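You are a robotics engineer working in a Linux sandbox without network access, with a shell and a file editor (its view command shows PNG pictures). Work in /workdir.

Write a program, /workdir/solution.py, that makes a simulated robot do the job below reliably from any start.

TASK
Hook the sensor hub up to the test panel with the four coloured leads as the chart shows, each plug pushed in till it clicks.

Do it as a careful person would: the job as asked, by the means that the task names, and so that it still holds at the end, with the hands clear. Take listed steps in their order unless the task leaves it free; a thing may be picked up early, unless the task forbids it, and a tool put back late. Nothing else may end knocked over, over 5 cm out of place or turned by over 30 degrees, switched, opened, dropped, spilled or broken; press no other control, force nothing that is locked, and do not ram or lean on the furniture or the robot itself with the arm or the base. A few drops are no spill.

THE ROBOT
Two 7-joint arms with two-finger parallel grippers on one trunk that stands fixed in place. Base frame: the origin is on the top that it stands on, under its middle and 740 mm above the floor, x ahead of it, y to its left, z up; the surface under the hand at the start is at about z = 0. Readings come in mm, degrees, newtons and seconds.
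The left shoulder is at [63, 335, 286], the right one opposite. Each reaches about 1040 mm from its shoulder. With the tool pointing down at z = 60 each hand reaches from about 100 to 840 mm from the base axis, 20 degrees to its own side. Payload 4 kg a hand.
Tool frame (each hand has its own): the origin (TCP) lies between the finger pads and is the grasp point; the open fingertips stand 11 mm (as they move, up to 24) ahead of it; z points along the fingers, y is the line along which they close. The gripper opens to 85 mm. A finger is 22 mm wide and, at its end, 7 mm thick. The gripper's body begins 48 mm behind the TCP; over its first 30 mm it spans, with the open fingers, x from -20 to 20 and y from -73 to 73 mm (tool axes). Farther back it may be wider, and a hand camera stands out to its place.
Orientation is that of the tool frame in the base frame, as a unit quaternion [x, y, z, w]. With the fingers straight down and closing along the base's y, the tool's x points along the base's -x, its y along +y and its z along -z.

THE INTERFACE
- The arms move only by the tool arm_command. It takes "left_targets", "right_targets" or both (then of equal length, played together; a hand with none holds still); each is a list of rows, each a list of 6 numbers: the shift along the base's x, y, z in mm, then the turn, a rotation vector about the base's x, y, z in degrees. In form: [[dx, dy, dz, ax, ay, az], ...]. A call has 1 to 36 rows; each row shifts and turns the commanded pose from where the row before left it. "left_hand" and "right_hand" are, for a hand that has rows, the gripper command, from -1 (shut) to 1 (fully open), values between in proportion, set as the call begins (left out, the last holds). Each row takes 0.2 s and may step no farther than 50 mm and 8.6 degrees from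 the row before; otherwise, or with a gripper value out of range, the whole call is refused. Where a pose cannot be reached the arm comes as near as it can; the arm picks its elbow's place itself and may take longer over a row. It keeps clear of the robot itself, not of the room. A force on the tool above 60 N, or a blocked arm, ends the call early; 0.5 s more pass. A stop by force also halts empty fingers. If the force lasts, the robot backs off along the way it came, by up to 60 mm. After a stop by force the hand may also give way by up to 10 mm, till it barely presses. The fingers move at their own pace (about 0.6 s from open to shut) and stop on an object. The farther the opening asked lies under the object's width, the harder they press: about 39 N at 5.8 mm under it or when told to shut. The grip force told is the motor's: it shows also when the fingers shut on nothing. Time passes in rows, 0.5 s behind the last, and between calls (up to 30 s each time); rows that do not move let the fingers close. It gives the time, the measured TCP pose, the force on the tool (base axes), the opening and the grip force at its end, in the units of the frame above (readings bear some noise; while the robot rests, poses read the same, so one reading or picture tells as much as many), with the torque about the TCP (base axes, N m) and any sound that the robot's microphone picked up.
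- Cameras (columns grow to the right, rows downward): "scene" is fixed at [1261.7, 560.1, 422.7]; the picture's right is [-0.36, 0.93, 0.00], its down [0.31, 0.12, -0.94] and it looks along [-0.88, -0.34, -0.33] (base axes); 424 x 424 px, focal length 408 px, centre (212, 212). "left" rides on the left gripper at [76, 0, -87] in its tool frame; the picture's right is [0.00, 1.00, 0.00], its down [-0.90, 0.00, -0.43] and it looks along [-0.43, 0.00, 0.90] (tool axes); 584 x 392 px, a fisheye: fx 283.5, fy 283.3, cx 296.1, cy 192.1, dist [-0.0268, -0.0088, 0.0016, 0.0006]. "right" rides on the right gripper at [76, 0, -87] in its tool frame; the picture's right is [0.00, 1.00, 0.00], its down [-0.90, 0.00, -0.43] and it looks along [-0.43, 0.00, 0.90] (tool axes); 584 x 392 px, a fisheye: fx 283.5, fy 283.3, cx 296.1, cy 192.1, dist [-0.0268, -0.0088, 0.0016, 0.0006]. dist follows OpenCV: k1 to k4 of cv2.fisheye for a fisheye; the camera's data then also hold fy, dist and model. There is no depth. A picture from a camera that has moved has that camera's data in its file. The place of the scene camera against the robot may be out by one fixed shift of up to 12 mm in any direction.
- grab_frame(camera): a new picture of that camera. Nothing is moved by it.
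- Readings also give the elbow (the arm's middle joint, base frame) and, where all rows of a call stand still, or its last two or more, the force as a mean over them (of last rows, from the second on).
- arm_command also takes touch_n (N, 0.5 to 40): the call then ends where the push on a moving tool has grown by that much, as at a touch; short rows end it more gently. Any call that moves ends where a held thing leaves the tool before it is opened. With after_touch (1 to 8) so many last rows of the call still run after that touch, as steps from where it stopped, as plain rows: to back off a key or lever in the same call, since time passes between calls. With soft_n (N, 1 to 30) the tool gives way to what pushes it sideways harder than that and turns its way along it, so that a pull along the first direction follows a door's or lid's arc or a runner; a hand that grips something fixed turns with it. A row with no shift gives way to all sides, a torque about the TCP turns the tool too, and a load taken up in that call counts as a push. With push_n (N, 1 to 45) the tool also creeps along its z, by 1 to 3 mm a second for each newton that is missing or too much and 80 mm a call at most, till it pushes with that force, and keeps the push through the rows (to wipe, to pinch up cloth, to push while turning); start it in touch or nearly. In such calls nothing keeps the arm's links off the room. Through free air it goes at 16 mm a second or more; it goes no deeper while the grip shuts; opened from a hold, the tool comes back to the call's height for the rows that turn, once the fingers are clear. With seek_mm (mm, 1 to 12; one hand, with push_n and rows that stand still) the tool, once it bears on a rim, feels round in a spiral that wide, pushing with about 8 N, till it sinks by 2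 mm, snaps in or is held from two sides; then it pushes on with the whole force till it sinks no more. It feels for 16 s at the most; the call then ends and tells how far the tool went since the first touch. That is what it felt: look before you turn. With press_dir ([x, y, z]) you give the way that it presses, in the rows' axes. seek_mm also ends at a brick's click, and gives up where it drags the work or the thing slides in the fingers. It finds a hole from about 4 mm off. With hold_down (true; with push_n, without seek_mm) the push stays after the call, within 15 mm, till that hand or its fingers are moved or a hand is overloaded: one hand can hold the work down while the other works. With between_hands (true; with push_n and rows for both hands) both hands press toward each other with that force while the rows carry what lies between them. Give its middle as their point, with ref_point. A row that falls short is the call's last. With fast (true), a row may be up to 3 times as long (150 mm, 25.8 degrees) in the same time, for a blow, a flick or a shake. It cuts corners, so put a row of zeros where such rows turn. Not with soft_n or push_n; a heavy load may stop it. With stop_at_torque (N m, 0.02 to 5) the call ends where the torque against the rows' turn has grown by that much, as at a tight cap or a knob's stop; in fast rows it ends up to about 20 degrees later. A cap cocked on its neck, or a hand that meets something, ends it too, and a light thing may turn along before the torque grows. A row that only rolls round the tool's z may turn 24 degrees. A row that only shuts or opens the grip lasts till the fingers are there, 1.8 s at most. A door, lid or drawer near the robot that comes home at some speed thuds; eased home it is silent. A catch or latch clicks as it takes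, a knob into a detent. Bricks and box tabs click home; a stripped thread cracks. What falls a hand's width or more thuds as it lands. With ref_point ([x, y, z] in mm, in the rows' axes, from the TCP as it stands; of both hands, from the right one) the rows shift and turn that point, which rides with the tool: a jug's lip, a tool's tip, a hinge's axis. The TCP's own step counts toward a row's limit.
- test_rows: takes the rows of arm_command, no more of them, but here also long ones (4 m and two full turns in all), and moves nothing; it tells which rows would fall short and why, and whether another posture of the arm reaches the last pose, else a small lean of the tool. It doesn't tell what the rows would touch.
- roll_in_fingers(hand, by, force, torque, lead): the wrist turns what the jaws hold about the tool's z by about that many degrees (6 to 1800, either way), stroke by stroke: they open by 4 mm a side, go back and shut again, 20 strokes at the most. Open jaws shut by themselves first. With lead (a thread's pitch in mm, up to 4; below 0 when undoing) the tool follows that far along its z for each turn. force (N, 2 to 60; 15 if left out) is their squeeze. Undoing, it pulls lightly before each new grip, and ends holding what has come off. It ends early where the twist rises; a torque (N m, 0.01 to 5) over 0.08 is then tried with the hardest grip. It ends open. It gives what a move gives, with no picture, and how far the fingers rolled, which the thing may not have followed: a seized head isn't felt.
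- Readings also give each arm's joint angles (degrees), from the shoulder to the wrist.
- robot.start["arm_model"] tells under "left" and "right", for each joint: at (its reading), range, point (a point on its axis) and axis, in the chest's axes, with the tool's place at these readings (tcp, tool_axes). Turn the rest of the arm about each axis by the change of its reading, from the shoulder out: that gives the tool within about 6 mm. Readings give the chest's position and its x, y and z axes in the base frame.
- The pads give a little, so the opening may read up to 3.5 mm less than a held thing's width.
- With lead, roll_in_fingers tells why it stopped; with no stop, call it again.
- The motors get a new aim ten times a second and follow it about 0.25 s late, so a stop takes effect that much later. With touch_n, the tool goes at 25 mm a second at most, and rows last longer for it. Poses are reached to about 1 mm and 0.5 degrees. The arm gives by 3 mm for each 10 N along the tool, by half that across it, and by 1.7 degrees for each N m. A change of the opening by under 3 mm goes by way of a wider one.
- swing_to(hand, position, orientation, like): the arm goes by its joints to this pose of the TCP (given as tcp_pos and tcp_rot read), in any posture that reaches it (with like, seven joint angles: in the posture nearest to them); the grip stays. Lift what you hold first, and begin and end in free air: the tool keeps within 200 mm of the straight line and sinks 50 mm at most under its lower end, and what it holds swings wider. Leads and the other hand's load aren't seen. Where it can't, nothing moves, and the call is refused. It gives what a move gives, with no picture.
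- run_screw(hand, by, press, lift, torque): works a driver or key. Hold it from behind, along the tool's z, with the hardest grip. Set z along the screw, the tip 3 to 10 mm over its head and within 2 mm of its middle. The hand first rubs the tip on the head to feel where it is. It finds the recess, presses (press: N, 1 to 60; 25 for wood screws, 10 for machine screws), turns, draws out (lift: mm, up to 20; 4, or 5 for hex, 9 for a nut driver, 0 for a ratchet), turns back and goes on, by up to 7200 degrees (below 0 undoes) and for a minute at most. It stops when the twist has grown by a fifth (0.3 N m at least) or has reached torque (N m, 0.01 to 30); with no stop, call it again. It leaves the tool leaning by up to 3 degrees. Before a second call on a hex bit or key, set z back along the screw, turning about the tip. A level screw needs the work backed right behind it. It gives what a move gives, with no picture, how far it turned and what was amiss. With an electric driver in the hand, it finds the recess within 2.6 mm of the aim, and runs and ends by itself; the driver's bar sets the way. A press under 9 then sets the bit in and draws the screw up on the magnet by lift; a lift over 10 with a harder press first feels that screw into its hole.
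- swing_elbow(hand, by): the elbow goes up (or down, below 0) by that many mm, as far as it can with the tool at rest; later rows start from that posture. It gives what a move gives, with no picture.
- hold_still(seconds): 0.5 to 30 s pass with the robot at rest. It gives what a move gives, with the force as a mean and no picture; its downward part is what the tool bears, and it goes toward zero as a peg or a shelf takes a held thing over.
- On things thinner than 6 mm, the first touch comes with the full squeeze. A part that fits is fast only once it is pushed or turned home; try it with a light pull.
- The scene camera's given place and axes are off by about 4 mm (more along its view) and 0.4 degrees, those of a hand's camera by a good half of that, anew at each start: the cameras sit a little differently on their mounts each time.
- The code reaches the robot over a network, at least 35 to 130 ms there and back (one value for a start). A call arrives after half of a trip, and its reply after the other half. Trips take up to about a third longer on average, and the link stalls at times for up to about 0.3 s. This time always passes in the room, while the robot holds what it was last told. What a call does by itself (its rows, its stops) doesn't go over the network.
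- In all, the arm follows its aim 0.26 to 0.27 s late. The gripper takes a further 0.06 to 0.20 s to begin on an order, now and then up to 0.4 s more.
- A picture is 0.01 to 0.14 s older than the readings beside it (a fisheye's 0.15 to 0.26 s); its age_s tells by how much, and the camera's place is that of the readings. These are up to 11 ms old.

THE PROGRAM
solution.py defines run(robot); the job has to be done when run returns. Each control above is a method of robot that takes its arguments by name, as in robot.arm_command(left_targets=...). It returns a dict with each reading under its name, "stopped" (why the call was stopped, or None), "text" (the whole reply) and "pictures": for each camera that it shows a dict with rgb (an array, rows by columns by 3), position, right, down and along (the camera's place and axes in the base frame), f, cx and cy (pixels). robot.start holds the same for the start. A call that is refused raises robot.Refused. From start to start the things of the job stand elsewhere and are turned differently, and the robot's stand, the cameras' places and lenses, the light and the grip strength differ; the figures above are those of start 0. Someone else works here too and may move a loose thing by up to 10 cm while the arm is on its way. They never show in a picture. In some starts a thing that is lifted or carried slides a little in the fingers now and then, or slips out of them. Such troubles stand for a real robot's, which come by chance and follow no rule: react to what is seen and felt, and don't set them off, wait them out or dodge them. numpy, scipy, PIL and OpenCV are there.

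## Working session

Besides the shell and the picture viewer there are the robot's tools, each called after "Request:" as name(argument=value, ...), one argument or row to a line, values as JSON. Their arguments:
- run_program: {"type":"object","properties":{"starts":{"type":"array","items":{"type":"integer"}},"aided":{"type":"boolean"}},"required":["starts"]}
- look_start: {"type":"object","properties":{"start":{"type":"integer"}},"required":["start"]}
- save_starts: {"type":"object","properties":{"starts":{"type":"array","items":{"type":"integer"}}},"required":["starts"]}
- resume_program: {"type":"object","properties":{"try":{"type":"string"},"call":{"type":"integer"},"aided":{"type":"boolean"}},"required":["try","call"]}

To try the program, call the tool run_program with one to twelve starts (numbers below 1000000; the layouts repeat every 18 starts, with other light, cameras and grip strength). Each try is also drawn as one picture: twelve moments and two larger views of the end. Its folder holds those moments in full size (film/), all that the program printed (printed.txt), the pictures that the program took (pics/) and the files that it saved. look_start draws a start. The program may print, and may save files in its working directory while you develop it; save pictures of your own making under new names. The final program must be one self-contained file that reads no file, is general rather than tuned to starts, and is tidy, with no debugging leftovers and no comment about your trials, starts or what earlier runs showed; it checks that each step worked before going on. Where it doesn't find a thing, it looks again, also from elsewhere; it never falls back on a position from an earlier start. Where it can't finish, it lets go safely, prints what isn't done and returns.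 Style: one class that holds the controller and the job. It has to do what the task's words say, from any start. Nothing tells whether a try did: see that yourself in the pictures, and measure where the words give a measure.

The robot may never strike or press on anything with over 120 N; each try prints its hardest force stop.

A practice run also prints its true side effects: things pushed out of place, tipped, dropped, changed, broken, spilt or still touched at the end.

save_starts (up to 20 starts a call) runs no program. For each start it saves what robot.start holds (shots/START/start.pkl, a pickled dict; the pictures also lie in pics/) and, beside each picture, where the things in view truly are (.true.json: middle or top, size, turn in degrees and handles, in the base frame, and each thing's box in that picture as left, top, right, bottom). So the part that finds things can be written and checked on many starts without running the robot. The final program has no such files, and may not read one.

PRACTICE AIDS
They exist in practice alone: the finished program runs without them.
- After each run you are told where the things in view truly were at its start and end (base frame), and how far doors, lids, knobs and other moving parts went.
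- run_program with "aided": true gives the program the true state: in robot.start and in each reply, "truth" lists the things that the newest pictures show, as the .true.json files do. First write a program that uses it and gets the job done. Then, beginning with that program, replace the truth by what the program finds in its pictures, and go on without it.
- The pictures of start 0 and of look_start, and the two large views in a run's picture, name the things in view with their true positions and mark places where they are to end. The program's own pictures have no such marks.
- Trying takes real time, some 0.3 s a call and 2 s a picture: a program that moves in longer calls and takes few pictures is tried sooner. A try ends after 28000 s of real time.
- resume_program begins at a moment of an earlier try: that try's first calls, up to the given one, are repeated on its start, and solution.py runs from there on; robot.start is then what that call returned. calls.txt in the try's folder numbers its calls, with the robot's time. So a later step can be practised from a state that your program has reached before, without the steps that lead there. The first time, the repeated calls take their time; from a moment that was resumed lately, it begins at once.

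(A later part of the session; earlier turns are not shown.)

View /workdir/v/z.png

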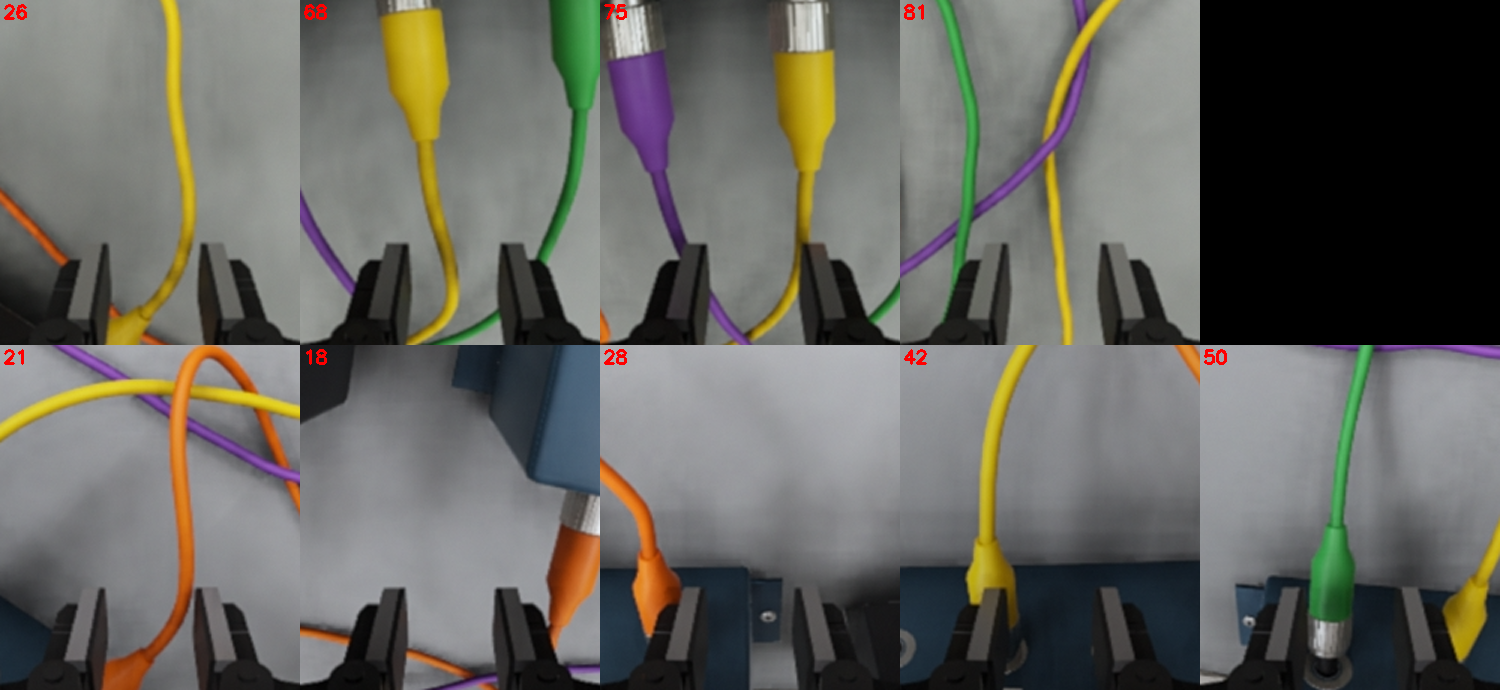

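Request:
run_program(
  starts=[18,19,20,21,22,24,25,26,28,29,30,33],
  aided=true,
)

```text
start 18: the program ran to its end; ended at 683 s after 294 calls; force stops 0; side effects: none; picture: runs/017_start18/film.png
truly, at the start (base frame, mm): green lead middle [512.0, 121.0, 3.0]; green plug middle [316.0, -70.0, 8.0], turned 138.0 degrees; green plug middle [710.0, 311.0, 8.0], turned 138.0 degrees; yellow lead middle [358.0, 133.0, 3.0]; yellow plug middle [140.0, -43.0, 8.0], turned 133.0 degrees; yellow plug middle [575.0, 310.0, 8.0], turned 139.0 degrees; purple lead middle [444.0, 382.0, 3.0]; purple plug middle [233.0, 207.0, 8.0], turned -159.0 degrees; purple plug middle [656.0, 555.0, 8.0], turned 155.0 degrees; orange lead middle [283.0, 299.0, 3.0]; orange plug middle [59.0, 131.0, 8.0], turned 131.0 degrees; orange plug middle [506.0, 468.0, 8.0], turned 137.0 degrees; hook-up chart middle [241.0, 554.0, 133.0], turned 47.0 degrees
truly, at the end (base frame, mm): green lead middle [441.0, 267.0, 24.0]; green plug middle [243.0, 249.0, 52.0], turned 56.0 degrees; green plug middle [453.0, 458.0, 52.0], turned -80.0 degrees; yellow lead middle [349.0, 217.0, 21.0]; yellow plug middle [178.0, 184.0, 52.0], turned 45.0 degrees; yellow plug middle [420.0, 424.0, 52.0], turned -100.0 degrees; purple lead middle [454.0, 288.0, 27.0]; purple plug middle [276.0, 281.0, 52.0], turned 48.0 degrees; purple plug middle [387.0, 393.0, 52.0], turned 44.0 degrees; orange lead middle [326.0, 255.0, 18.0]; orange plug middle [210.0, 216.0, 52.0], turned 43.0 degrees; orange plug middle [355.0, 361.0, 52.0], turned 72.0 degrees; hook-up chart middle [241.0, 554.0, 133.0], turned 47.0 degrees
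faces fit by 0.89 and 0.85
box 0: [216.1 243.2  52. ], heading 134.7, fit 0.89
box 1: [393.2 419.8  52. ], heading 134.7, fit 0.90
from the left, the hub takes yellow orange green purple and the panel orange purple yellow green
yellow clicked into the panel
purple clicked into the hub
orange clicked into the panel
orange clicked into the hub
green clicked into the panel
green clicked into the hub
yellow clicked into the hub
purple clicked into the panel
done: all four leads are plugged in at both ends

start 19: the program ran to its end; ended at 605 s after 296 calls; force stops 1, the hardest at 60 N; side effects: none; picture: runs/017_start19/film.png
truly, at the start (base frame, mm): green lead middle [395.0, 47.0, 4.0]; green plug middle [178.0, -101.0, 8.0], turned 147.0 degrees; green plug middle [647.0, 50.0, 8.0], turned 57.0 degrees; yellow lead middle [503.0, 97.0, 3.0]; yellow plug middle [294.0, -90.0, 8.0], turned 137.0 degrees; yellow plug middle [711.0, 284.0, 8.0], turned 147.0 degrees; purple lead middle [506.0, 216.0, 5.0]; purple plug middle [355.0, 1.0, 8.0], turned 160.0 degrees; purple plug middle [726.0, 373.0, 8.0], turned -58.0 degrees; orange lead middle [365.0, 183.0, 3.0]; orange plug middle [172.0, -20.0, 8.0], turned 143.0 degrees; orange plug middle [556.0, 388.0, 8.0], turned 154.0 degrees; hook-up chart middle [317.0, 483.0, 133.0], turned 39.0 degrees
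truly, at the end (base frame, mm): green lead middle [481.0, 184.0, 24.0]; green plug middle [314.0, 178.0, 52.0], turned 42.0 degrees; green plug middle [523.0, 387.0, 52.0], turned -129.0 degrees; yellow lead middle [456.0, 149.0, 24.0]; yellow plug middle [249.0, 113.0, 52.0], turned 50.0 degrees; yellow plug middle [491.0, 355.0, 52.0], turned -145.0 degrees; purple lead middle [498.0, 210.0, 30.0]; purple plug middle [346.0, 210.0, 52.0], turned -81.0 degrees; purple plug middle [459.0, 322.0, 53.0], turned 48.0 degrees; orange lead middle [477.0, 158.0, 26.0]; orange plug middle [282.0, 145.0, 52.0], turned 44.0 degrees; orange plug middle [426.0, 290.0, 52.0], turned 46.0 degrees; hook-up chart middle [317.0, 483.0, 133.0], turned 39.0 degrees
faces fit by 0.85 and 0.86
box 0: [286.9 171.9  52. ], heading 135.0, fit 0.87
box 1: [464.  348.4  52. ], heading 134.7, fit 0.86
from the left, the hub takes yellow orange green purple and the panel orange purple yellow green
green clicked into the panel
orange clicked into the hub
orange clicked into the panel
purple clicked into the hub
green clicked into the hub
yellow clicked into the panel
yellow clicked into the hub
purple clicked into the panel
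done: all four leads are plugged in at both ends

start 20: the program ran to its end; ended at 609 s after 280 calls; force stops 0; side effects: none; picture: runs/017_start20/film.png
truly, at the start (base frame, mm): green lead middle [202.0, -300.0, 4.0]; green plug middle [42.0, -79.0, 8.0], turned -144.0 degrees; green plug middle [354.0, -526.0, 8.0], turned 41.0 degrees; yellow lead middle [266.0, -383.0, 3.0]; yellow plug middle [71.0, -184.0, 8.0], turned 34.0 degrees; yellow plug middle [464.0, -580.0, 8.0], turned -121.0 degrees; purple lead middle [395.0, -355.0, 3.0]; purple plug middle [221.0, -143.0, 8.0], turned 110.0 degrees; purple plug middle [567.0, -568.0, 8.0], turned 64.0 degrees; orange lead middle [350.0, -236.0, 3.0]; orange plug middle [192.0, -5.0, 8.0], turned 39.0 degrees; orange plug middle [509.0, -466.0, 8.0], turned 45.0 degrees; hook-up chart middle [601.0, -76.0, 133.0], turned -41.0 degrees
truly, at the end (base frame, mm): green lead middle [323.0, -330.0, 25.0]; green plug middle [319.0, -173.0, 52.0], turned -39.0 degrees; green plug middle [528.0, -382.0, 52.0], turned 144.0 degrees; yellow lead middle [286.0, -309.0, 23.0]; yellow plug middle [254.0, -107.0, 52.0], turned -45.0 degrees; yellow plug middle [496.0, -349.0, 51.0], turned -168.0 degrees; purple lead middle [371.0, -348.0, 30.0]; purple plug middle [352.0, -205.0, 52.0], turned 145.0 degrees; purple plug middle [464.0, -317.0, 52.0], turned -46.0 degrees; orange lead middle [327.0, -254.0, 19.0]; orange plug middle [287.0, -140.0, 52.0], turned -45.0 degrees; orange plug middle [431.0, -285.0, 51.0], turned -154.0 degrees
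faces fit by 0.86 and 0.85
box 0: [ 314.1 -146.2   52. ], heading 45.3, fit 0.88
box 1: [ 490.6 -323.4   52. ], heading 45.1, fit 0.90
from the left, the hub takes yellow orange green purple and the panel orange purple yellow green
purple clicked into the hub
green clicked into the panel
green clicked into the hub
orange clicked into the panel
orange clicked into the hub
yellow clicked into the panel
yellow clicked into the hub
purple clicked into the panel
done: all four leads are plugged in at both ends

start 21: the program ran to its end; ended at 823 s after 366 calls; force stops 1, the hardest at 60 N; side effects: none; picture: runs/017_start21/film.png
truly, at the start (base frame, mm): green lead middle [379.0, -421.0, 3.0]; green plug middle [199.0, -214.0, 8.0], turned 44.0 degrees; green plug middle [556.0, -630.0, 8.0], turned 45.0 degrees; yellow lead middle [285.0, -391.0, 3.0]; yellow plug middle [92.0, -188.0, 8.0], turned 48.0 degrees; yellow plug middle [480.0, -592.0, 8.0], turned 54.0 degrees; purple lead middle [449.0, -321.0, 3.0]; purple plug middle [264.0, -119.0, 8.0], turned 114.0 degrees; purple plug middle [632.0, -525.0, 8.0], turned 67.0 degrees; orange lead middle [375.0, -288.0, 3.0]; orange plug middle [189.0, -80.0, 8.0], turned 46.0 degrees; orange plug middle [563.0, -496.0, 8.0], turned 52.0 degrees; hook-up chart middle [540.0, -81.0, 133.0], turned -45.0 degrees
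truly, at the end (base frame, mm): green lead middle [340.0, -368.0, 22.0]; green plug middle [320.0, -172.0, 52.0], turned -8.0 degrees; green plug middle [529.0, -382.0, 51.0], turned -111.0 degrees; yellow lead middle [289.0, -315.0, 24.0]; yellow plug middle [255.0, -108.0, 52.0], turned -43.0 degrees; yellow plug middle [496.0, -350.0, 51.0], turned -49.0 degrees; purple lead middle [292.0, -344.0, 28.0]; purple plug middle [352.0, -205.0, 51.0], turned -151.0 degrees; purple plug middle [464.0, -317.0, 51.0], turned 30.0 degrees; orange lead middle [333.0, -272.0, 26.0]; orange plug middle [287.0, -140.0, 52.0], turned -58.0 degrees; orange plug middle [431.0, -285.0, 51.0], turned -48.0 degrees
faces fit by 0.85 and 0.83
box 0: [ 314.  -146.4   52. ], heading 45.3, fit 0.93
box 1: [ 490.8 -322.5   52. ], heading 45.2, fit 0.90
from the left, the hub takes yellow orange green purple and the panel orange purple yellow green
green clicked into the hub
orange clicked into the hub
orange clicked into the panel
yellow clicked into the hub
yellow clicked into the panel
green clicked into the panel
purple clicked into the hub
purple clicked into the panel
done: all four leads are plugged in at both ends

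start 22: the program ran to its end; ended at 2393 s after 1066 calls; force stops 1, the hardest at 60 N; side effects: none; picture: runs/017_start22/film.png
truly, at the start (base frame, mm): green lead middle [344.0, -482.0, 3.0]; green plug middle [138.0, -301.0, 8.0], turned 52.0 degrees; green plug middle [548.0, -665.0, 8.0], turned 53.0 degrees; yellow lead middle [224.0, -297.0, 3.0]; yellow plug middle [4.0, -123.0, 8.0], turned 56.0 degrees; yellow plug middle [444.0, -471.0, 8.0], turned 62.0 degrees; purple lead middle [282.0, -221.0, 4.0]; purple plug middle [77.0, -39.0, 8.0], turned -148.0 degrees; purple plug middle [494.0, -392.0, 8.0], turned -34.0 degrees; orange lead middle [387.0, -300.0, 3.0]; orange plug middle [216.0, -79.0, 8.0], turned 56.0 degrees; orange plug middle [559.0, -521.0, 8.0], turned 158.0 degrees; hook-up chart middle [596.0, -111.0, 133.0], turned -37.0 degrees
truly, at the end (base frame, mm): green lead middle [338.0, -370.0, 23.0]; green plug middle [320.0, -173.0, 51.0], turned -41.0 degrees; green plug middle [529.0, -382.0, 52.0], turned -44.0 degrees; yellow lead middle [289.0, -312.0, 20.0]; yellow plug middle [255.0, -107.0, 52.0], turned -42.0 degrees; yellow plug middle [496.0, -350.0, 50.0], turned -135.0 degrees; purple lead middle [287.0, -330.0, 22.0]; purple plug middle [352.0, -205.0, 52.0], turned -46.0 degrees; purple plug middle [465.0, -405.0, 11.0], turned 117.0 degrees; orange lead middle [317.0, -321.0, 23.0]; orange plug middle [287.0, -140.0, 52.0], turned -38.0 degrees; orange plug middle [431.0, -285.0, 52.0], turned 123.0 degrees
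faces fit by 0.87 and 0.89
box 0: [ 313.7 -146.    52. ], heading 46.0, fit 0.89
box 1: [ 490.5 -323.    52. ], heading 45.3, fit 0.86
from the left, the hub takes yellow orange green purple and the panel orange purple yellow green
purple clicked into the hub
yellow clicked into the panel
green clicked into the hub
orange clicked into the panel
orange clicked into the hub
yellow clicked into the hub
green clicked into the panel
not done: purple into the panel

start 24: the program ran to its end; ended at 614 s after 266 calls; force stops 1, the hardest at 60 N; side effects: none; picture: runs/017_start24/film.png
truly, at the start (base frame, mm): green lead middle [529.0, 196.0, 4.0]; green plug middle [345.0, -7.0, 9.0], turned 48.0 degrees; green plug middle [719.0, 394.0, 8.0], turned 155.0 degrees; yellow lead middle [458.0, 144.0, 4.0]; yellow plug middle [279.0, -70.0, 8.0], turned 145.0 degrees; yellow plug middle [629.0, 365.0, 8.0], turned 144.0 degrees; purple lead middle [437.0, 340.0, 3.0]; purple plug middle [214.0, 181.0, 8.0], turned -116.0 degrees; purple plug middle [663.0, 496.0, 8.0], turned -74.0 degrees; orange lead middle [367.0, 237.0, 4.0]; orange plug middle [174.0, 33.0, 8.0], turned -123.0 degrees; orange plug middle [558.0, 441.0, 8.0], turned 51.0 degrees; hook-up chart middle [240.0, 559.0, 133.0], turned 40.0 degrees
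truly, at the end (base frame, mm): green lead middle [443.0, 270.0, 22.0]; green plug middle [244.0, 249.0, 52.0], turned 55.0 degrees; green plug middle [453.0, 458.0, 52.0], turned -94.0 degrees; yellow lead middle [384.0, 220.0, 25.0]; yellow plug middle [178.0, 184.0, 52.0], turned 79.0 degrees; yellow plug middle [420.0, 425.0, 52.0], turned -111.0 degrees; purple lead middle [437.0, 298.0, 29.0]; purple plug middle [276.0, 281.0, 52.0], turned -137.0 degrees; purple plug middle [388.0, 393.0, 52.0], turned -97.0 degrees; orange lead middle [381.0, 220.0, 24.0]; orange plug middle [211.0, 216.0, 52.0], turned 51.0 degrees; orange plug middle [355.0, 361.0, 52.0], turned 45.0 degrees; hook-up chart middle [240.0, 559.0, 133.0], turned 40.0 degrees
faces fit by 0.87 and 0.92
box 0: [216.5 243.1  52. ], heading 134.8, fit 0.85
box 1: [393.9 420.1  52. ], heading 135.2, fit 0.85
from the left, the hub takes yellow orange green purple and the panel orange purple yellow green
purple clicked into the hub
yellow clicked into the panel
orange clicked into the hub
orange clicked into the panel
green clicked into the hub
yellow clicked into the hub
green clicked into the panel
purple clicked into the panel
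done: all four leads are plugged in at both ends

start 25: the program ran to its end; ended at 741 s after 314 calls; force stops 0; side effects: none; picture: runs/017_start25/film.png
truly, at the start (base frame, mm): green lead middle [245.0, -284.0, 3.0]; green plug middle [74.0, -70.0, 8.0], turned 42.0 degrees; green plug middle [413.0, -500.0, 8.0], turned 43.0 degrees; yellow lead middle [207.0, -385.0, 3.0]; yellow plug middle [37.0, -163.0, 8.0], turned 42.0 degrees; yellow plug middle [378.0, -607.0, 8.0], turned 48.0 degrees; purple lead middle [461.0, -346.0, 3.0]; purple plug middle [259.0, -160.0, 8.0], turned 119.0 degrees; purple plug middle [661.0, -533.0, 8.0], turned 72.0 degrees; orange lead middle [345.0, -329.0, 3.0]; orange plug middle [178.0, -104.0, 8.0], turned 41.0 degrees; orange plug middle [513.0, -553.0, 8.0], turned 47.0 degrees; hook-up chart middle [612.0, -127.0, 133.0], turned -55.0 degrees
truly, at the end (base frame, mm): green lead middle [324.0, -346.0, 24.0]; green plug middle [319.0, -172.0, 52.0], turned -46.0 degrees; green plug middle [528.0, -382.0, 51.0], turned 176.0 degrees; yellow lead middle [293.0, -317.0, 22.0]; yellow plug middle [255.0, -107.0, 52.0], turned -45.0 degrees; yellow plug middle [496.0, -349.0, 51.0], turned 171.0 degrees; purple lead middle [366.0, -354.0, 31.0]; purple plug middle [352.0, -206.0, 52.0], turned 130.0 degrees; purple plug middle [464.0, -317.0, 51.0], turned -49.0 degrees; orange lead middle [307.0, -321.0, 22.0]; orange plug middle [287.0, -140.0, 52.0], turned 124.0 degrees; orange plug middle [431.0, -284.0, 52.0], turned -136.0 degrees
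faces fit by 0.86 and 0.87
box 0: [ 314. -146.   52.], heading 45.4, fit 0.91
box 1: [ 490.8 -322.4   52. ], heading 45.7, fit 0.88
from the left, the hub takes yellow orange green purple and the panel orange purple yellow green
purple clicked into the hub
green clicked into the panel
orange clicked into the hub
green clicked into the hub
orange clicked into the panel
yellow clicked into the panel
yellow clicked into the hub
purple clicked into the panel
done: all four leads are plugged in at both ends

start 26: the program ran to its end; ended at 795 s after 386 calls; force stops 1, the hardest at 60 N; side effects: none; picture: runs/017_start26/film.png
truly, at the start (base frame, mm): green lead middle [538.0, 39.0, 3.0]; green plug middle [367.0, -176.0, 8.0], turned 145.0 degrees; green plug middle [711.0, 251.0, 8.0], turned 146.0 degrees; yellow lead middle [561.0, 126.0, 3.0]; yellow plug middle [359.0, -68.0, 8.0], turned 138.0 degrees; yellow plug middle [762.0, 321.0, 8.0], turned 144.0 degrees; purple lead middle [519.0, 256.0, 3.0]; purple plug middle [343.0, 46.0, 8.0], turned -149.0 degrees; purple plug middle [696.0, 465.0, 8.0], turned 165.0 degrees; orange lead middle [364.0, 210.0, 3.0]; orange plug middle [153.0, 25.0, 8.0], turned 136.0 degrees; orange plug middle [573.0, 396.0, 8.0], turned 142.0 degrees; hook-up chart middle [307.0, 497.0, 133.0], turned 38.0 degrees
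truly, at the end (base frame, mm): green lead middle [502.0, 193.0, 26.0]; green plug middle [314.0, 178.0, 52.0], turned 49.0 degrees; green plug middle [523.0, 387.0, 52.0], turned -140.0 degrees; yellow lead middle [463.0, 158.0, 24.0]; yellow plug middle [249.0, 113.0, 52.0], turned 46.0 degrees; yellow plug middle [491.0, 355.0, 52.0], turned 40.0 degrees; purple lead middle [509.0, 221.0, 32.0]; purple plug middle [347.0, 210.0, 52.0], turned 14.0 degrees; purple plug middle [458.0, 322.0, 52.0], turned 45.0 degrees; orange lead middle [455.0, 172.0, 25.0]; orange plug middle [282.0, 145.0, 52.0], turned 43.0 degrees; orange plug middle [426.0, 290.0, 52.0], turned 46.0 degrees; hook-up chart middle [307.0, 497.0, 133.0], turned 38.0 degrees
faces fit by 0.90 and 0.90
box 0: [287.7 172.1  52. ], heading 135.1, fit 0.86
box 1: [463.9 349.1  52. ], heading 134.3, fit 0.87
from the left, the hub takes yellow orange green purple and the panel orange purple yellow green
purple clicked into the hub
yellow clicked into the hub
orange clicked into the hub
green clicked into the panel
yellow clicked into the panel
green clicked into the hub
purple clicked into the panel
orange clicked into the panel
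done: all four leads are plugged in at both ends

start 28: the program ran to its end; ended at 526 s after 251 calls; force stops 3, the hardest at 60 N; side effects: none; picture: runs/017_start28/film.png
truly, at the start (base frame, mm): green lead middle [595.0, 187.0, 3.0]; green plug middle [424.0, -27.0, 8.0], turned 145.0 degrees; green plug middle [768.0, 399.0, 8.0], turned 145.0 degrees; yellow lead middle [399.0, 116.0, 4.0]; yellow plug middle [254.0, -123.0, 8.0], turned 148.0 degrees; yellow plug middle [546.0, 353.0, 8.0], turned 122.0 degrees; purple lead middle [506.0, 263.0, 3.0]; purple plug middle [282.0, 104.0, 8.0], turned 104.0 degrees; purple plug middle [731.0, 419.0, 8.0], turned 129.0 degrees; orange lead middle [429.0, 159.0, 5.0]; orange plug middle [229.0, -36.0, 8.0], turned 145.0 degrees; orange plug middle [643.0, 339.0, 8.0], turned -128.0 degrees; hook-up chart middle [292.0, 524.0, 133.0], turned 48.0 degrees
truly, at the end (base frame, mm): green lead middle [511.0, 195.0, 24.0]; green plug middle [314.0, 178.0, 52.0], turned -157.0 degrees; green plug middle [523.0, 387.0, 52.0], turned -157.0 degrees; yellow lead middle [440.0, 142.0, 25.0]; yellow plug middle [249.0, 113.0, 52.0], turned -135.0 degrees; yellow plug middle [491.0, 355.0, 52.0], turned -135.0 degrees; purple lead middle [497.0, 234.0, 30.0]; purple plug middle [347.0, 210.0, 52.0], turned -145.0 degrees; purple plug middle [458.0, 322.0, 53.0], turned 49.0 degrees; orange lead middle [438.0, 144.0, 24.0]; orange plug middle [281.0, 146.0, 52.0], turned 45.0 degrees; orange plug middle [426.0, 290.0, 52.0], turned -147.0 degrees; hook-up chart middle [292.0, 525.0, 133.0], turned 48.0 degrees
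faces fit by 0.82 and 0.83
box 0: [287.5 172.2  52. ], heading 135.1, fit 0.92
box 1: [464.4 349.   52. ], heading 135.2, fit 0.89
from the left, the hub takes yellow orange green purple and the panel orange purple yellow green
yellow clicked into the panel
purple clicked into the hub
green clicked into the hub
orange clicked into the panel
orange clicked into the hub
yellow clicked into the hub
purple clicked into the panel
green clicked into the panel
done: all four leads are plugged in at both ends

start 29: the program ran to its end; ended at 807 s after 370 calls; force stops 0; side effects: none; picture: runs/017_start29/film.png
truly, at the start (base frame, mm): green lead middle [186.0, -337.0, 3.0]; green plug middle [32.0, -111.0, 8.0], turned 37.0 degrees; green plug middle [338.0, -565.0, 8.0], turned 34.0 degrees; yellow lead middle [298.0, -438.0, 4.0]; yellow plug middle [108.0, -232.0, 9.0], turned -46.0 degrees; yellow plug middle [489.0, -643.0, 8.0], turned 40.0 degrees; purple lead middle [298.0, -234.0, 3.0]; purple plug middle [155.0, 0.0, 8.0], turned 167.0 degrees; purple plug middle [433.0, -473.0, 8.0], turned 48.0 degrees; orange lead middle [380.0, -375.0, 5.0]; orange plug middle [179.0, -194.0, 8.0], turned 37.0 degrees; orange plug middle [587.0, -549.0, 8.0], turned 34.0 degrees; hook-up chart middle [567.0, -96.0, 133.0], turned -41.0 degrees
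truly, at the end (base frame, mm): green lead middle [327.0, -351.0, 23.0]; green plug middle [319.0, -173.0, 52.0], turned -41.0 degrees; green plug middle [529.0, -382.0, 51.0], turned -93.0 degrees; yellow lead middle [289.0, -316.0, 28.0]; yellow plug middle [254.0, -109.0, 52.0], turned 137.0 degrees; yellow plug middle [496.0, -350.0, 51.0], turned 137.0 degrees; purple lead middle [318.0, -292.0, 24.0]; purple plug middle [351.0, -205.0, 53.0], turned -51.0 degrees; purple plug middle [463.0, -317.0, 51.0], turned -109.0 degrees; orange lead middle [342.0, -317.0, 25.0]; orange plug middle [287.0, -140.0, 52.0], turned -7.0 degrees; orange plug middle [431.0, -285.0, 52.0], turned -50.0 degrees
faces fit by 0.86 and 0.88
box 0: [ 314.  -145.7   52. ], heading 45.0, fit 0.86
box 1: [ 491.1 -322.5   52. ], heading 45.2, fit 0.86
from the left, the hub takes yellow orange green purple and the panel orange purple yellow green
orange clicked into the hub
purple clicked into the panel
green clicked into the panel
green clicked into the hub
purple clicked into the hub
yellow clicked into the hub
yellow clicked into the panel
orange clicked into the panel
done: all four leads are plugged in at both ends

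start 30: the program ran to its end; ended at 617 s after 282 calls; force stops 0; side effects: none; picture: runs/017_start30/film.png
truly, at the start (base frame, mm): green lead middle [176.0, -321.0, 3.0]; green plug middle [-40.0, -153.0, 8.0], turned 55.0 degrees; green plug middle [391.0, -490.0, 8.0], turned 56.0 degrees; yellow lead middle [263.0, -247.0, 4.0]; yellow plug middle [39.0, -79.0, 8.0], turned 79.0 degrees; yellow plug middle [488.0, -414.0, 9.0], turned -33.0 degrees; purple lead middle [420.0, -385.0, 3.0]; purple plug middle [269.0, -156.0, 8.0], turned 62.0 degrees; purple plug middle [568.0, -615.0, 8.0], turned 149.0 degrees; orange lead middle [373.0, -428.0, 3.0]; orange plug middle [214.0, -197.0, 8.0], turned -64.0 degrees; orange plug middle [534.0, -657.0, 8.0], turned 44.0 degrees; hook-up chart middle [531.0, -31.0, 133.0], turned -50.0 degrees
truly, at the end (base frame, mm): green lead middle [332.0, -365.0, 23.0]; green plug middle [319.0, -173.0, 51.0], turned -41.0 degrees; green plug middle [529.0, -382.0, 51.0], turned -168.0 degrees; yellow lead middle [288.0, -311.0, 20.0]; yellow plug middle [254.0, -108.0, 52.0], turned 66.0 degrees; yellow plug middle [496.0, -350.0, 51.0], turned 142.0 degrees; purple lead middle [368.0, -364.0, 29.0]; purple plug middle [351.0, -206.0, 51.0], turned 126.0 degrees; purple plug middle [464.0, -317.0, 52.0], turned -166.0 degrees; orange lead middle [287.0, -327.0, 25.0]; orange plug middle [287.0, -140.0, 52.0], turned -41.0 degrees; orange plug middle [431.0, -284.0, 52.0], turned -60.0 degrees
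faces fit by 0.86 and 0.89
box 0: [ 314.4 -146.7   52. ], heading 45.7, fit 0.93
box 1: [ 489.9 -323.4   52. ], heading 45.5, fit 0.84
from the left, the hub takes yellow orange green purple and the panel orange purple yellow green
purple clicked into the hub
yellow clicked into the panel
green clicked into the panel
orange clicked into the hub
yellow clicked into the hub
orange clicked into the panel
green clicked into the hub
purple clicked into the panel
done: all four leads are plugged in at both ends

start 33: the program ran to its end; ended at 746 s after 341 calls; force stops 0; side effects: none; picture: runs/017_start33/film.png
truly, at the start (base frame, mm): green lead middle [318.0, -465.0, 3.0]; green plug middle [116.0, -282.0, 8.0], turned 41.0 degrees; green plug middle [519.0, -651.0, 8.0], turned 33.0 degrees; yellow lead middle [217.0, -347.0, 4.0]; yellow plug middle [32.0, -139.0, 8.0], turned 35.0 degrees; yellow plug middle [391.0, -561.0, 8.0], turned -131.0 degrees; purple lead middle [322.0, -363.0, 3.0]; purple plug middle [134.0, -164.0, 8.0], turned 115.0 degrees; purple plug middle [510.0, -563.0, 8.0], turned 68.0 degrees; orange lead middle [454.0, -352.0, 3.0]; orange plug middle [241.0, -170.0, 8.0], turned 54.0 degrees; orange plug middle [668.0, -532.0, 8.0], turned 60.0 degrees; hook-up chart middle [600.0, -96.0, 133.0], turned -51.0 degrees
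truly, at the end (base frame, mm): green lead middle [332.0, -364.0, 29.0]; green plug middle [319.0, -172.0, 52.0], turned 135.0 degrees; green plug middle [529.0, -382.0, 51.0], turned 134.0 degrees; yellow lead middle [288.0, -316.0, 24.0]; yellow plug middle [255.0, -108.0, 51.0], turned -44.0 degrees; yellow plug middle [496.0, -349.0, 51.0], turned -49.0 degrees; purple lead middle [334.0, -340.0, 26.0]; purple plug middle [352.0, -205.0, 52.0], turned -41.0 degrees; purple plug middle [464.0, -317.0, 52.0], turned -45.0 degrees; orange lead middle [361.0, -315.0, 26.0]; orange plug middle [287.0, -140.0, 52.0], turned 134.0 degrees; orange plug middle [431.0, -284.0, 51.0], turned -119.0 degrees
faces fit by 0.87 and 0.85
box 0: [ 314.1 -146.    52. ], heading 45.7, fit 0.88
box 1: [ 490.6 -322.4   52. ], heading 45.4, fit 0.89
from the left, the hub takes yellow orange green purple and the panel orange purple yellow green
orange clicked into the hub
purple clicked into the hub
purple clicked into the panel
yellow clicked into the panel
orange clicked into the panel
yellow clicked into the hub
green clicked into the hub
green clicked into the panel
done: all four leads are plugged in at both ends
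```

```bash
cd /workdir/dev; python3 dg.py 017_start22 0 24 | cut -c1-200; python3 dg.py 017_start18,017_start19,017_start20,017_start21,017_start24,017_start25,017_start26,017_start28,017_start29,017_start30,017_start33 | cut -c1-200; cd ..; grep -h -B1 "passed its limit" runs/017_*/log.txt | cut -c1-250
```

```text
== 017_start22 60
0 68#33 p5 pc1(-59,80) >(-198,138) l6.2 h6 NOHOVER
1 115#51 p8 oP0(-244,22) >(-244,122) r4.9/-15/12 h9 c3.8 d-0 d0 pulled
2 184#79 p11 pc1(-252,84) >(-42,84) l7.4 h12 c0.3 d0 d-1 pulled
3 252#107 p14 pP0(-105,118) l3.9 h15 c3.5 d-1 s16:.60[-8,18,12] <: the force on the tool changed by as much as wa> IN
4 321#140 p18 yP1(193,139) r0.3 h19 c0.3 d0 s20:.78[9,16,-181] <): the force on the tool changed by as much as w> IN
5 389#168 p22 gP0(-140,233) l2.6/15/12 h23 c2.2 d-0 s24:.60[-13,29,2] IN
6 478#202 p26 oP1(288,87) r0.3 h27 c0.3 d0 s28:.75[9,17,178] <): the force on the tool changed by as much as w> IN
7 544#230 p30 oP0(-250,124) l0.4 h31 c0.0 d0 s32:.63[-11,17,-2] IN < the force on the tool passed its limit at 60 N >
8 631#264 p34 pP1(179,63) r3.8/15/-12 h35 c3.8 d-0 s36:.64[14,14,-162] MISS s37:.65[13,13,-157] MISS s38:.61[13,12,-153] MISS d-1
9 774#319 p40 yP0(-320,201) l0.8 h41 c0.7 d0 s42:.66[-10,16,-2] <: the force on the tool changed by as much as wa> IN
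10 837#350 p44 pP1(185,59) r3.6/15/-12 h45 NOHOVER
11 868#365 p47 gP1(353,205) r0.7 h48 c0.3 d0 s49:.76[10,17,180] IN
12 950#396 p51 pc1(5,204) >(-65,133) r6.7/15/0 h52 c1.0 d0 d-1 pulled
13 1005#420 p54 pP1(154,78) r1.6 h55 c3.8 d19 NOPINCH
14 1043#441 p57 pP1(154,79) >(246,118) r8.7 h58 c7.6 d-1 CARRY! CARRY! d57 NOPULL
15 1096#471 p60 NONE
16 1112#482 p62 NONE
17 1129#491 p64 pc1(-38,209) >(-177,151) l6.4 noroute NOHOVER
18 1168#505 p66 NONE
19 1185#516 p68 NONE
20 1201#527 p70 NONE
21 1219#536 p72 pc1(-75,212) >(-52,156) l7.5 h73 c0.9 d0 d6 pulled
22 1286#565 p75 NONE
23 1305#574 p77 pc1(-66,211) >(-43,156) l11.2 h78 NOHOVER
24 1348#592 p80 NONE
== 017_start18 9
0 42#26 p5 pc0(2,49) >(2,259) l2.8 h6 c1.0 d0 d2 pulled
1 93#48 p8 yP1(174,209) l0.0 h9 c0.0 d0 s10:.65[-11,19,-5] <: the force on the tool changed by as much as wa> IN
2 156#76 p12 pP0(-125,201) r0.4 h13 c0.0 d0 s14:.62[-10,17,-3] <): the force on the tool changed by as much as w> IN
3 239#109 p16 oP1(238,48) l2.4 h17 c2.3 d0 s18:.57[-4,18,-3] <: the force on the tool changed by as much as wa> IN
4 294#137 p20 oP0(-283,-12) r0.7 h21 c0.3 d0 s22:.58[-10,18,-1] <): the force on the tool changed by as much as w> IN
5 380#170 p24 gP1(270,303) l0.0 h25 c0.0 d0 s26:.60[-9,17,0] <: the force on the tool changed by as much as wa> IN
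6 439#198 p28 gP0(-238,291) r0.4 h29 c0.0 d0 s30:.58[-9,17,-2] <): the force on the tool changed by as much as w> IN
7 530#231 p32 yP0(-335,158) r0.4 h33 c0.0 d0 s34:.61[-10,16,0] <): the force on the tool changed by as much as w> IN
8 610#264 p36 pP1(386,149) l0.0 h37 c0.0 d0 s38:.60[-10,17,-2] <: the force on the tool changed by as much as wa> IN
== 017_start19 10
0 42#26 p5 oc1(-17,46) >(-17,256) l7.1/15/0 h6 c1.8 d0 d5 pulled
1 90#49 p8 gP1(40,344) l0.3 h9 c0.3 d0 s10:.76[10,16,179] <: the force on the tool changed by as much as wa> IN
2 161#77 p12 oP0(-270,90) l0.0 h13 c0.0 d0 s14:.65[-11,18,-3] <: the force on the tool changed by as much as wa> IN
3 221#105 p16 oc1(69,157) >(30,249) l2.5 h17 c0.0 d-1 d-1 pulled
4 265#127 p19 oP1(95,146) l0.0 h20 c0.0 d0 s21:.67[-10,18,-4] <: the force on the tool changed by as much as wa> IN
5 312#155 p23 pP0(-203,168) l3.5 h24 c3.5 d-0 s25:.67[-10,22,-5] <: the force on the tool changed by as much as wa> IN
6 363#182 p27 gP0(-279,134) l0.0 h28 c0.0 d0 s29:.65[-9,17,-1] <: the force on the tool changed by as much as wa> IN
7 429#210 p31 yP1(251,223) l0.0 h32 c0.0 d0 s33:.67[-10,18,-3] <: the force on the tool changed by as much as wa> IN
8 482#238 p35 yP0(-300,194) l0.0 h36 c0.0 d0 s37:.67[-9,17,-2] <: the force on the tool changed by as much as wa> IN
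9 532#266 p39 pP1(327,171) l0.1 h40 c0.0 d-1 s41:.66[-8,17,-3] IN < the force on the tool passed its limit at 60 N >
== 017_start20 8
0 67#34 p5 pP0(-193,64) l1.5/0/-12 h6 c1.5 d-0 s7:.63[-10,23,-4] <: the force on the tool changed by as much as wa> IN
1 126#65 p9 gP1(170,242) r0.3 h10 c0.3 d0 s11:.72[10,18,-180] <): the force on the tool changed by as much as w> IN
2 198#96 p13 gP0(-275,159) l0.1 h14 c0.0 d-1 s15:.63[-10,17,-2] <: the force on the tool changed by as much as wa> IN
3 272#127 p17 oP1(237,88) r3.8 h18 c3.8 d-1 s19:.55[11,19,175] <): the force on the tool changed by as much as w> IN
4 336#157 p21 oP0(-310,4) l0.0 h22 c0.0 d0 s23:.61[-10,16,-1] <: the force on the tool changed by as much as wa> IN
5 401#188 p25 yP1(285,200) r0.3 h26 c0.3 d0 s27:.74[10,18,179] <): the force on the tool changed by as much as w> IN
6 474#219 p29 yP0(-269,202) l1.5/0/12 h30 c1.5 d-0 s31:.65[-9,20,-1] <: the force on the tool changed by as much as wa> IN
7 538#250 p33 pP1(345,123) r0.3 h34 c0.3 d1 s35:.59[10,17,-180] <): the force on the tool changed by as much as w> IN
== 017_start21 11
0 67#35 p5 pc0(254,40) >(403,188) r9.2 h6 c0.3 d-1 d7 pulled
1 129#60 p8 pc0(91,85) >(230,142) r2.4 h9 c0.0 d0 d1 pulled
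2 182#82 p11 gP0(-163,129) l0.4 h12 c0.0 d0 s13:.59[-10,17,-2] <: the force on the tool changed by as much as wa> IN
3 257#116 p15 oP0(-262,43) l0.9 h16 c0.4 d0 s17:.59[-11,18,-5] <: the force on the tool changed by as much as wa> IN
4 327#150 p19 oP1(290,76) r0.3 h20 c0.3 d-1 s21:.71[10,16,178] <): the force on the tool changed by as much as w> IN
5 398#181 p23 yP0(-254,192) l1.5/0/12 h24 c1.5 d-0 s25:.62[-11,21,-2] <: the force on the tool changed by as much as wa> IN
6 460#212 p27 yP1(278,207) r0.3 h28 c0.3 d0 s29:.65[12,16,182] <): the force on the tool changed by as much as w> IN
7 533#243 p31 pc0(140,184) >(246,290) r2.4 h32 c0.3 d0 d0 pulled
8 591#268 p34 gP1(364,165) r0.3 h35 c0.3 d0 s36:.71[9,16,180] IN <: the force on the tool passed its limit at 60 N>
9 668#299 p38 pP0(174,200) r2.6/15/0 h39 c2.1 d0 s40:.64[17,13,-165] <): the force on the tool changed by as much as w> IN
10 757#336 p42 pP1(378,199) r0.3 h43 c0.3 d0 s44:.70[11,16,-179] <): the force on the tool changed by as much as w> IN
== 017_start24 8
1 90#54 p9 yP1(253,207) l0.0 h10 c0.0 d0 s11:.68[-10,17,-5] <: the force on the tool changed by as much as wa> IN
2 149#82 p13 oP0(-302,120) r0.4 h14 c0.0 d-1 s15:.59[-11,17,-3] <): the force on the tool changed by as much as w> IN
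3 232#115 p17 oP1(249,109) l3.5 h18 c3.5 d-1 s19:.67[-10,21,-2] <: the force on the tool changed by as much as wa> IN
4 301#142 p21 gP0(-208,269) r3.9 h22 c3.5 d-2 s23:.61[-10,19,0] IN <: the held thing left the tool; the commanded po>
5 385#174 p25 yP0(-291,268) r0.4 h26 c0.0 d0 s27:.59[-10,17,-3] IN <: the force on the tool passed its limit at 60 N>
6 463#207 p29 gP1(325,252) l0.0 h30 c0.0 d0 s31:.64[-10,16,-1] <: the force on the tool changed by as much as wa> IN
7 535#236 p33 pP1(370,141) l0.3 h34 c0.3 d0 s35:.67[11,16,180] <: the force on the tool changed by as much as wa> IN
== 017_start25 9
0 66#33 p5 pP0(-155,48) l2.6/0/-12 h6 c2.2 d-0 s7:.61[-11,21,-4] <: the force on the tool changed by as much as wa> IN
1 151#67 p9 gP1(193,180) r0.3 h10 c0.3 d0 s11:.71[11,17,181] <): the force on the tool changed by as much as w> IN
2 208#95 p13 oP0(-253,65) l1.9/0/-12 h14 c1.5 d-0 s15:.59[-10,21,-6] <: the force on the tool changed by as much as wa> IN
3 292#129 p17 gP0(-278,125) l0.4 h18 c0.0 d0 s19:.58[-10,16,-3] <: the force on the tool changed by as much as wa> IN
4 379#163 p21 oP1(295,147) r0.3 h22 c0.3 d0 s23:.72[9,16,178] <): the force on the tool changed by as much as w> IN
5 451#191 p25 yP1(245,280) r0.3 h26 c0.3 d0 s27:.72[10,17,-181] <): the force on the tool changed by as much as w> IN
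6 527#220 p29 yP0(-305,210) l1.9/0/12 h30 c1.5 d-0 s31:.61[-12,22,-3] <: the force on the tool changed by as much as wa> IN
7 615#254 p33 pc1(28,117) >(-10,209) r7.3/15/0 h34 c1.4 d0 CARRY! d-1 NOPULL
8 666#281 p36 pP1(368,31) r0.7 h37 c0.3 d0 s38:.68[11,16,-180] <): the force on the tool changed by as much as w> IN
== 017_start26 14
0 49#29 p5 pP0(-175,132) l0.0 h6 c0.0 d0 s7:.59[-13,20,-4] <: the force on the tool changed by as much as wa> IN
1 101#57 p9 oP1(234,47) l3.1/-15/12 h10 c3.0 d-1 s11:.52[-12,21,-21] MISS s12:.65[-10,20,-20] MISS s13:.66[-8,20,-21] MISS d-0
2 231#108 p15 yP0(-245,224) l0.0 h16 c0.0 d0 s17:.60[-11,19,-3] <: the force on the tool changed by as much as wa> IN
3 293#136 p19 gc1(163,254) >(107,277) l0.9 h20 c0.3 d0 d-1 pulled
4 333#158 p22 oP0(-291,18) l0.0 h23 c0.0 d0 s24:.56[-13,19,-3] <: the force on the tool changed by as much as wa> IN
5 398#186 p26 gP1(175,271) l0.0 h27 c0.0 d0 s28:.60[-10,17,-2] <: the force on the tool changed by as much as wa> IN
6 462#214 p30 yP1(271,233) l0.0 h31 c0.0 d0 s32:.61[-10,17,-1] <: the force on the tool changed by as much as wa> IN
7 516#242 p34 oP1(231,44) l4.2/-15/12 h35 NOHOVER
8 534#254 p37 gP0(-241,289) l0.0 h38 c0.0 d0 s39:.59[-10,17,-1] <: the force on the tool changed by as much as wa> IN
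9 589#282 p41 pP1(365,90) l0.0 h42 c0.0 d1 s43:.60[-12,18,-2] <: the force on the tool changed by as much as wa> IN
10 644#310 p45 oP1(231,44) l4.2/-15/12 h46 NOHOVER
11 662#322 p48 oP1(232,45) l6.9/15/-12 h49 NOHOVER
12 682#334 p51 oP1(231,44) >(231,144) l12.4/-15/12 h52 c11.8 d-0 d1 pulled
13 725#356 p54 oP1(232,146) l0.0 h55 c0.0 d0 s56:.59[-10,17,-1] IN < the force on the tool passed its limit at 60 N >
== 017_start28 8
0 42#26 p5 yP1(184,58) l1.5/0/12 h6 c1.5 d-0 s7:.69[-9,20,-2] <: the force on the tool changed by as much as wa> IN
1 102#54 p9 pP0(-177,47) l2.5/0/-12 h10 c2.7 d-0 s11:.52[-10,27,15] IN < the force on the tool passed its limit at 60 N >
2 165#82 p13 gP0(-170,240) l0.0 h14 c0.0 d0 s15:.57[-12,17,-2] IN < the force on the tool passed its limit at 60 N >
3 229#110 p17 oP1(243,137) l3.5 h18 c3.5 d1 s19:.59[-10,24,-2] <: the force on the tool changed by as much as wa> IN
4 279#137 p21 oP0(-317,110) l0.0 h22 c0.0 d0 s23:.58[-9,17,-3] <: the force on the tool changed by as much as wa> IN
5 342#165 p25 yP0(-336,183) l0.0 h26 c0.0 d0 s27:.65[-9,16,-2] <: the force on the tool changed by as much as wa> IN
6 398#193 p29 pP1(363,145) l0.0 h30 c0.0 d0 s31:.62[-10,17,-3] <: the force on the tool changed by as much as wa> IN
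7 456#221 p33 gP1(357,184) l0.2 h34 c0.2 d1 s35:.61[-11,17,-2] IN < the force on the tool passed its limit at 60 N >
== 017_start29 12
0 67#35 p5 yc0(-60,216) >(-2,77) l4.8 h6 NOHOVER
1 102#50 p8 oP0(-187,127) l0.4 h9 c0.0 d0 s10:.64[-9,18,-2] <: the force on the tool changed by as much as wa> IN
2 171#84 p12 yc0(-56,216) >(1,77) l4.1 h13 NOHOVER
3 211#102 p15 pP1(189,146) r0.3 h16 c0.3 d0 s17:.72[9,16,179] <): the force on the tool changed by as much as w> IN
4 272#133 p19 yc0(-56,216) >(0,78) l4.6 h20 NOHOVER
5 306#148 p22 gP1(186,279) r0.3 h23 c0.3 d0 s24:.74[11,15,-180] <): the force on the tool changed by as much as w> IN
6 374#179 p26 yc0(105,217) >(244,159) r6.5 h27 c1.1 d0 d1 pulled
7 434#204 p29 gP0(-164,186) l1.2/15/0 h30 c0.9 d-0 s31:.63[-9,21,14] <: the force on the tool changed by as much as wa> IN
8 506#238 p33 pP0(-332,12) l0.4 h34 c0.0 d0 s35:.63[-10,17,-3] <: the force on the tool changed by as much as wa> IN
9 595#272 p37 yP0(-94,172) l0.4 h38 c0.0 d0 s39:.61[-9,16,-3] <: the force on the tool changed by as much as wa> IN
10 670#306 p41 yP1(273,210) r0.3 h42 c0.3 d0 s43:.75[11,16,179] <): the force on the tool changed by as much as w> IN
11 732#337 p45 oP1(337,92) r0.7 h46 c0.3 d0 s47:.69[11,16,-181] <): the force on the tool changed by as much as w> IN
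== 017_start30 8
1 150#67 p9 yP1(187,65) r1.8/0/-12 h10 c1.8 d0 s11:.76[9,20,179] <): the force on the tool changed by as much as w> IN
2 205#95 p13 gP1(173,187) r1.0 h14 c3.8 d0 s15:.73[9,22,-177] <): the force on the tool changed by as much as w> IN
3 266#123 p17 oP0(-161,111) l3.9 h18 c3.5 d-1 s19:.56[-9,22,-2] <: the force on the tool changed by as much as wa> IN
4 337#156 p21 yP0(-335,143) l0.4 h22 c0.0 d0 s23:.59[-10,17,-1] <: the force on the tool changed by as much as wa> IN
5 407#190 p25 oP1(330,196) r0.3 h26 c0.3 d0 s27:.67[8,15,-182] <): the force on the tool changed by as much as w> IN
6 478#218 p29 gP0(-254,239) l4.1/-15/12 h30 c3.6 d-0 s31:.63[-9,20,-17] <: the force on the tool changed by as much as wa> IN
7 553#252 p33 pP1(388,150) r0.3 h34 c0.3 d0 s35:.65[10,15,181] <): the force on the tool changed by as much as w> IN
== 017_start33 11
0 65#33 p5 oP0(-162,69) l1.9/0/-12 h6 c1.5 d-0 s7:.65[-11,21,-4] <: the force on the tool changed by as much as wa> IN
1 139#67 p9 gc0(267,217) >(224,175) r11.3 h10 c0.3 d0 d-1 pulled
2 190#92 p12 pP0(-241,140) l0.0 h13 c0.0 d0 s14:.65[-10,18,-1] <: the force on the tool changed by as much as wa> IN
3 262#123 p16 pP1(299,160) r0.3 h17 c0.3 d0 s18:.60[10,17,-180] <): the force on the tool changed by as much as w> IN
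4 324#151 p20 gc0(140,246) >(163,191) r6.0 h21 NOHOVER
5 346#163 p23 yP1(222,242) r3.8 h24 c3.8 d0 s25:.73[10,23,180] <): the force on the tool changed by as much as w> IN
6 420#191 p27 gc0(83,221) >(83,121) r5.2 h28 c0.6 d0 d5 pulled
7 465#214 p30 oP1(332,32) r0.3 h31 c0.3 d0 s32:.69[9,16,178] <): the force on the tool changed by as much as w> IN
8 542#243 p34 yP0(-313,201) l1.9/0/12 h35 c1.5 d-0 s36:.64[-9,20,0] <: the force on the tool changed by as much as wa> IN
9 616#277 p38 gP0(-143,212) l1.1/15/0 h39 c0.7 d-0 s40:.62[-7,20,16] <: the force on the tool changed by as much as wa> IN
10 685#311 p42 gP1(361,154) r0.3 h43 c0.3 d0 s44:.71[10,17,180] <): the force on the tool changed by as much as w> IN
 588.6 #284 push_in -> True [-10.8, 9.2, 5.2, -1.9, -6.7, -1.3] 
 591.2 #286   CMD left [454.5, 325.2, 78.3, 134.1, -0.1, -1.2] stopped in row 2 (left hand): the force on the tool passed its limit at 60 N (the readings {} (1.20,-1.20,-0.70) 28.90
--
 647.3 #286 push_in -> True [19.2, 16.6, -0.1, 0.7, 2.4, -0.9] 
 650.5 #288   CMD right [535.0, -381.1, 100.6, 225.0, -1.0, -1.6] stopped in row 4 (right hand): the force on the tool passed its limit at 60 N (the reading {} (0.10,-0.10,-0.10) 28.10
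--
 609.5 #251 push_in -> True [16.8, 20.0, 6.4, -0.7, -4.0, -2.4] 
 612.6 #253   CMD left [285.4, -130.8, 88.3, 45.0, 0.1, -0.7] stopped in row 4 (left hand): the force on the tool passed its limit at 60 N (the readings {} (0.00,-0.50,1.20) 28.40
--
 442.5 #195 push_in -> True [-17.7, 16.0, -0.8, 0.0, -2.8, 0.3] 
 445.8 #197   CMD right [173.8, 185.9, 100.2, 134.8, 0.1, -0.1] stopped in row 4 (right hand): the force on the tool passed its limit at 60 N (the reading {} (0.20,-0.20,-0.50) 27.80
--
 779.1 #374 push_in -> True [-11.4, 10.1, 1.1, 0.2, -7.5, 0.1] 
 781.9 #376   CMD left [422.7, 293.7, 103.9, 134.8, 0.1, -0.2] stopped in row 4 (left hand): the force on the tool passed its limit at 60 N (the readings {} (-0.10,0.20,-0.10) 28.10
--
 152.8 #72 push_in -> True [-21.5, 20.1, 6.1, -0.4, -4.6, -0.1] 
 155.3 #74   CMD left [341.8, 204.6, 85.5, 134.5, 15.5, 1.3] stopped in row 4 (left hand): the force on the tool passed its limit at 60 N (the readings {} (1.00,-1.50,0.30) 31.30
--
 217.3 #100 push_in -> True [-18.1, 18.9, 2.3, -0.3, -4.4, 0.2] 
 219.9 #102   CMD left [313.5, 184.5, 80.2, 135.0, -0.5, 0.4] stopped in row 4 (left hand): the force on the tool passed its limit at 60 N (the readings {} (-0.90,-0.10,-0.90) 27.60
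--
 508.3 #239 push_in -> True [-17.8, 18.0, 4.9, -0.6, -3.3, -2.0] 
 511.1 #241   CMD left [515.2, 386.3, 84.7, 135.0, -0.5, -0.7] stopped in row 4 (left hand): the force on the tool passed its limit at 60 N (the readings {} (-0.80,-1.20,-0.70) 30.90
```

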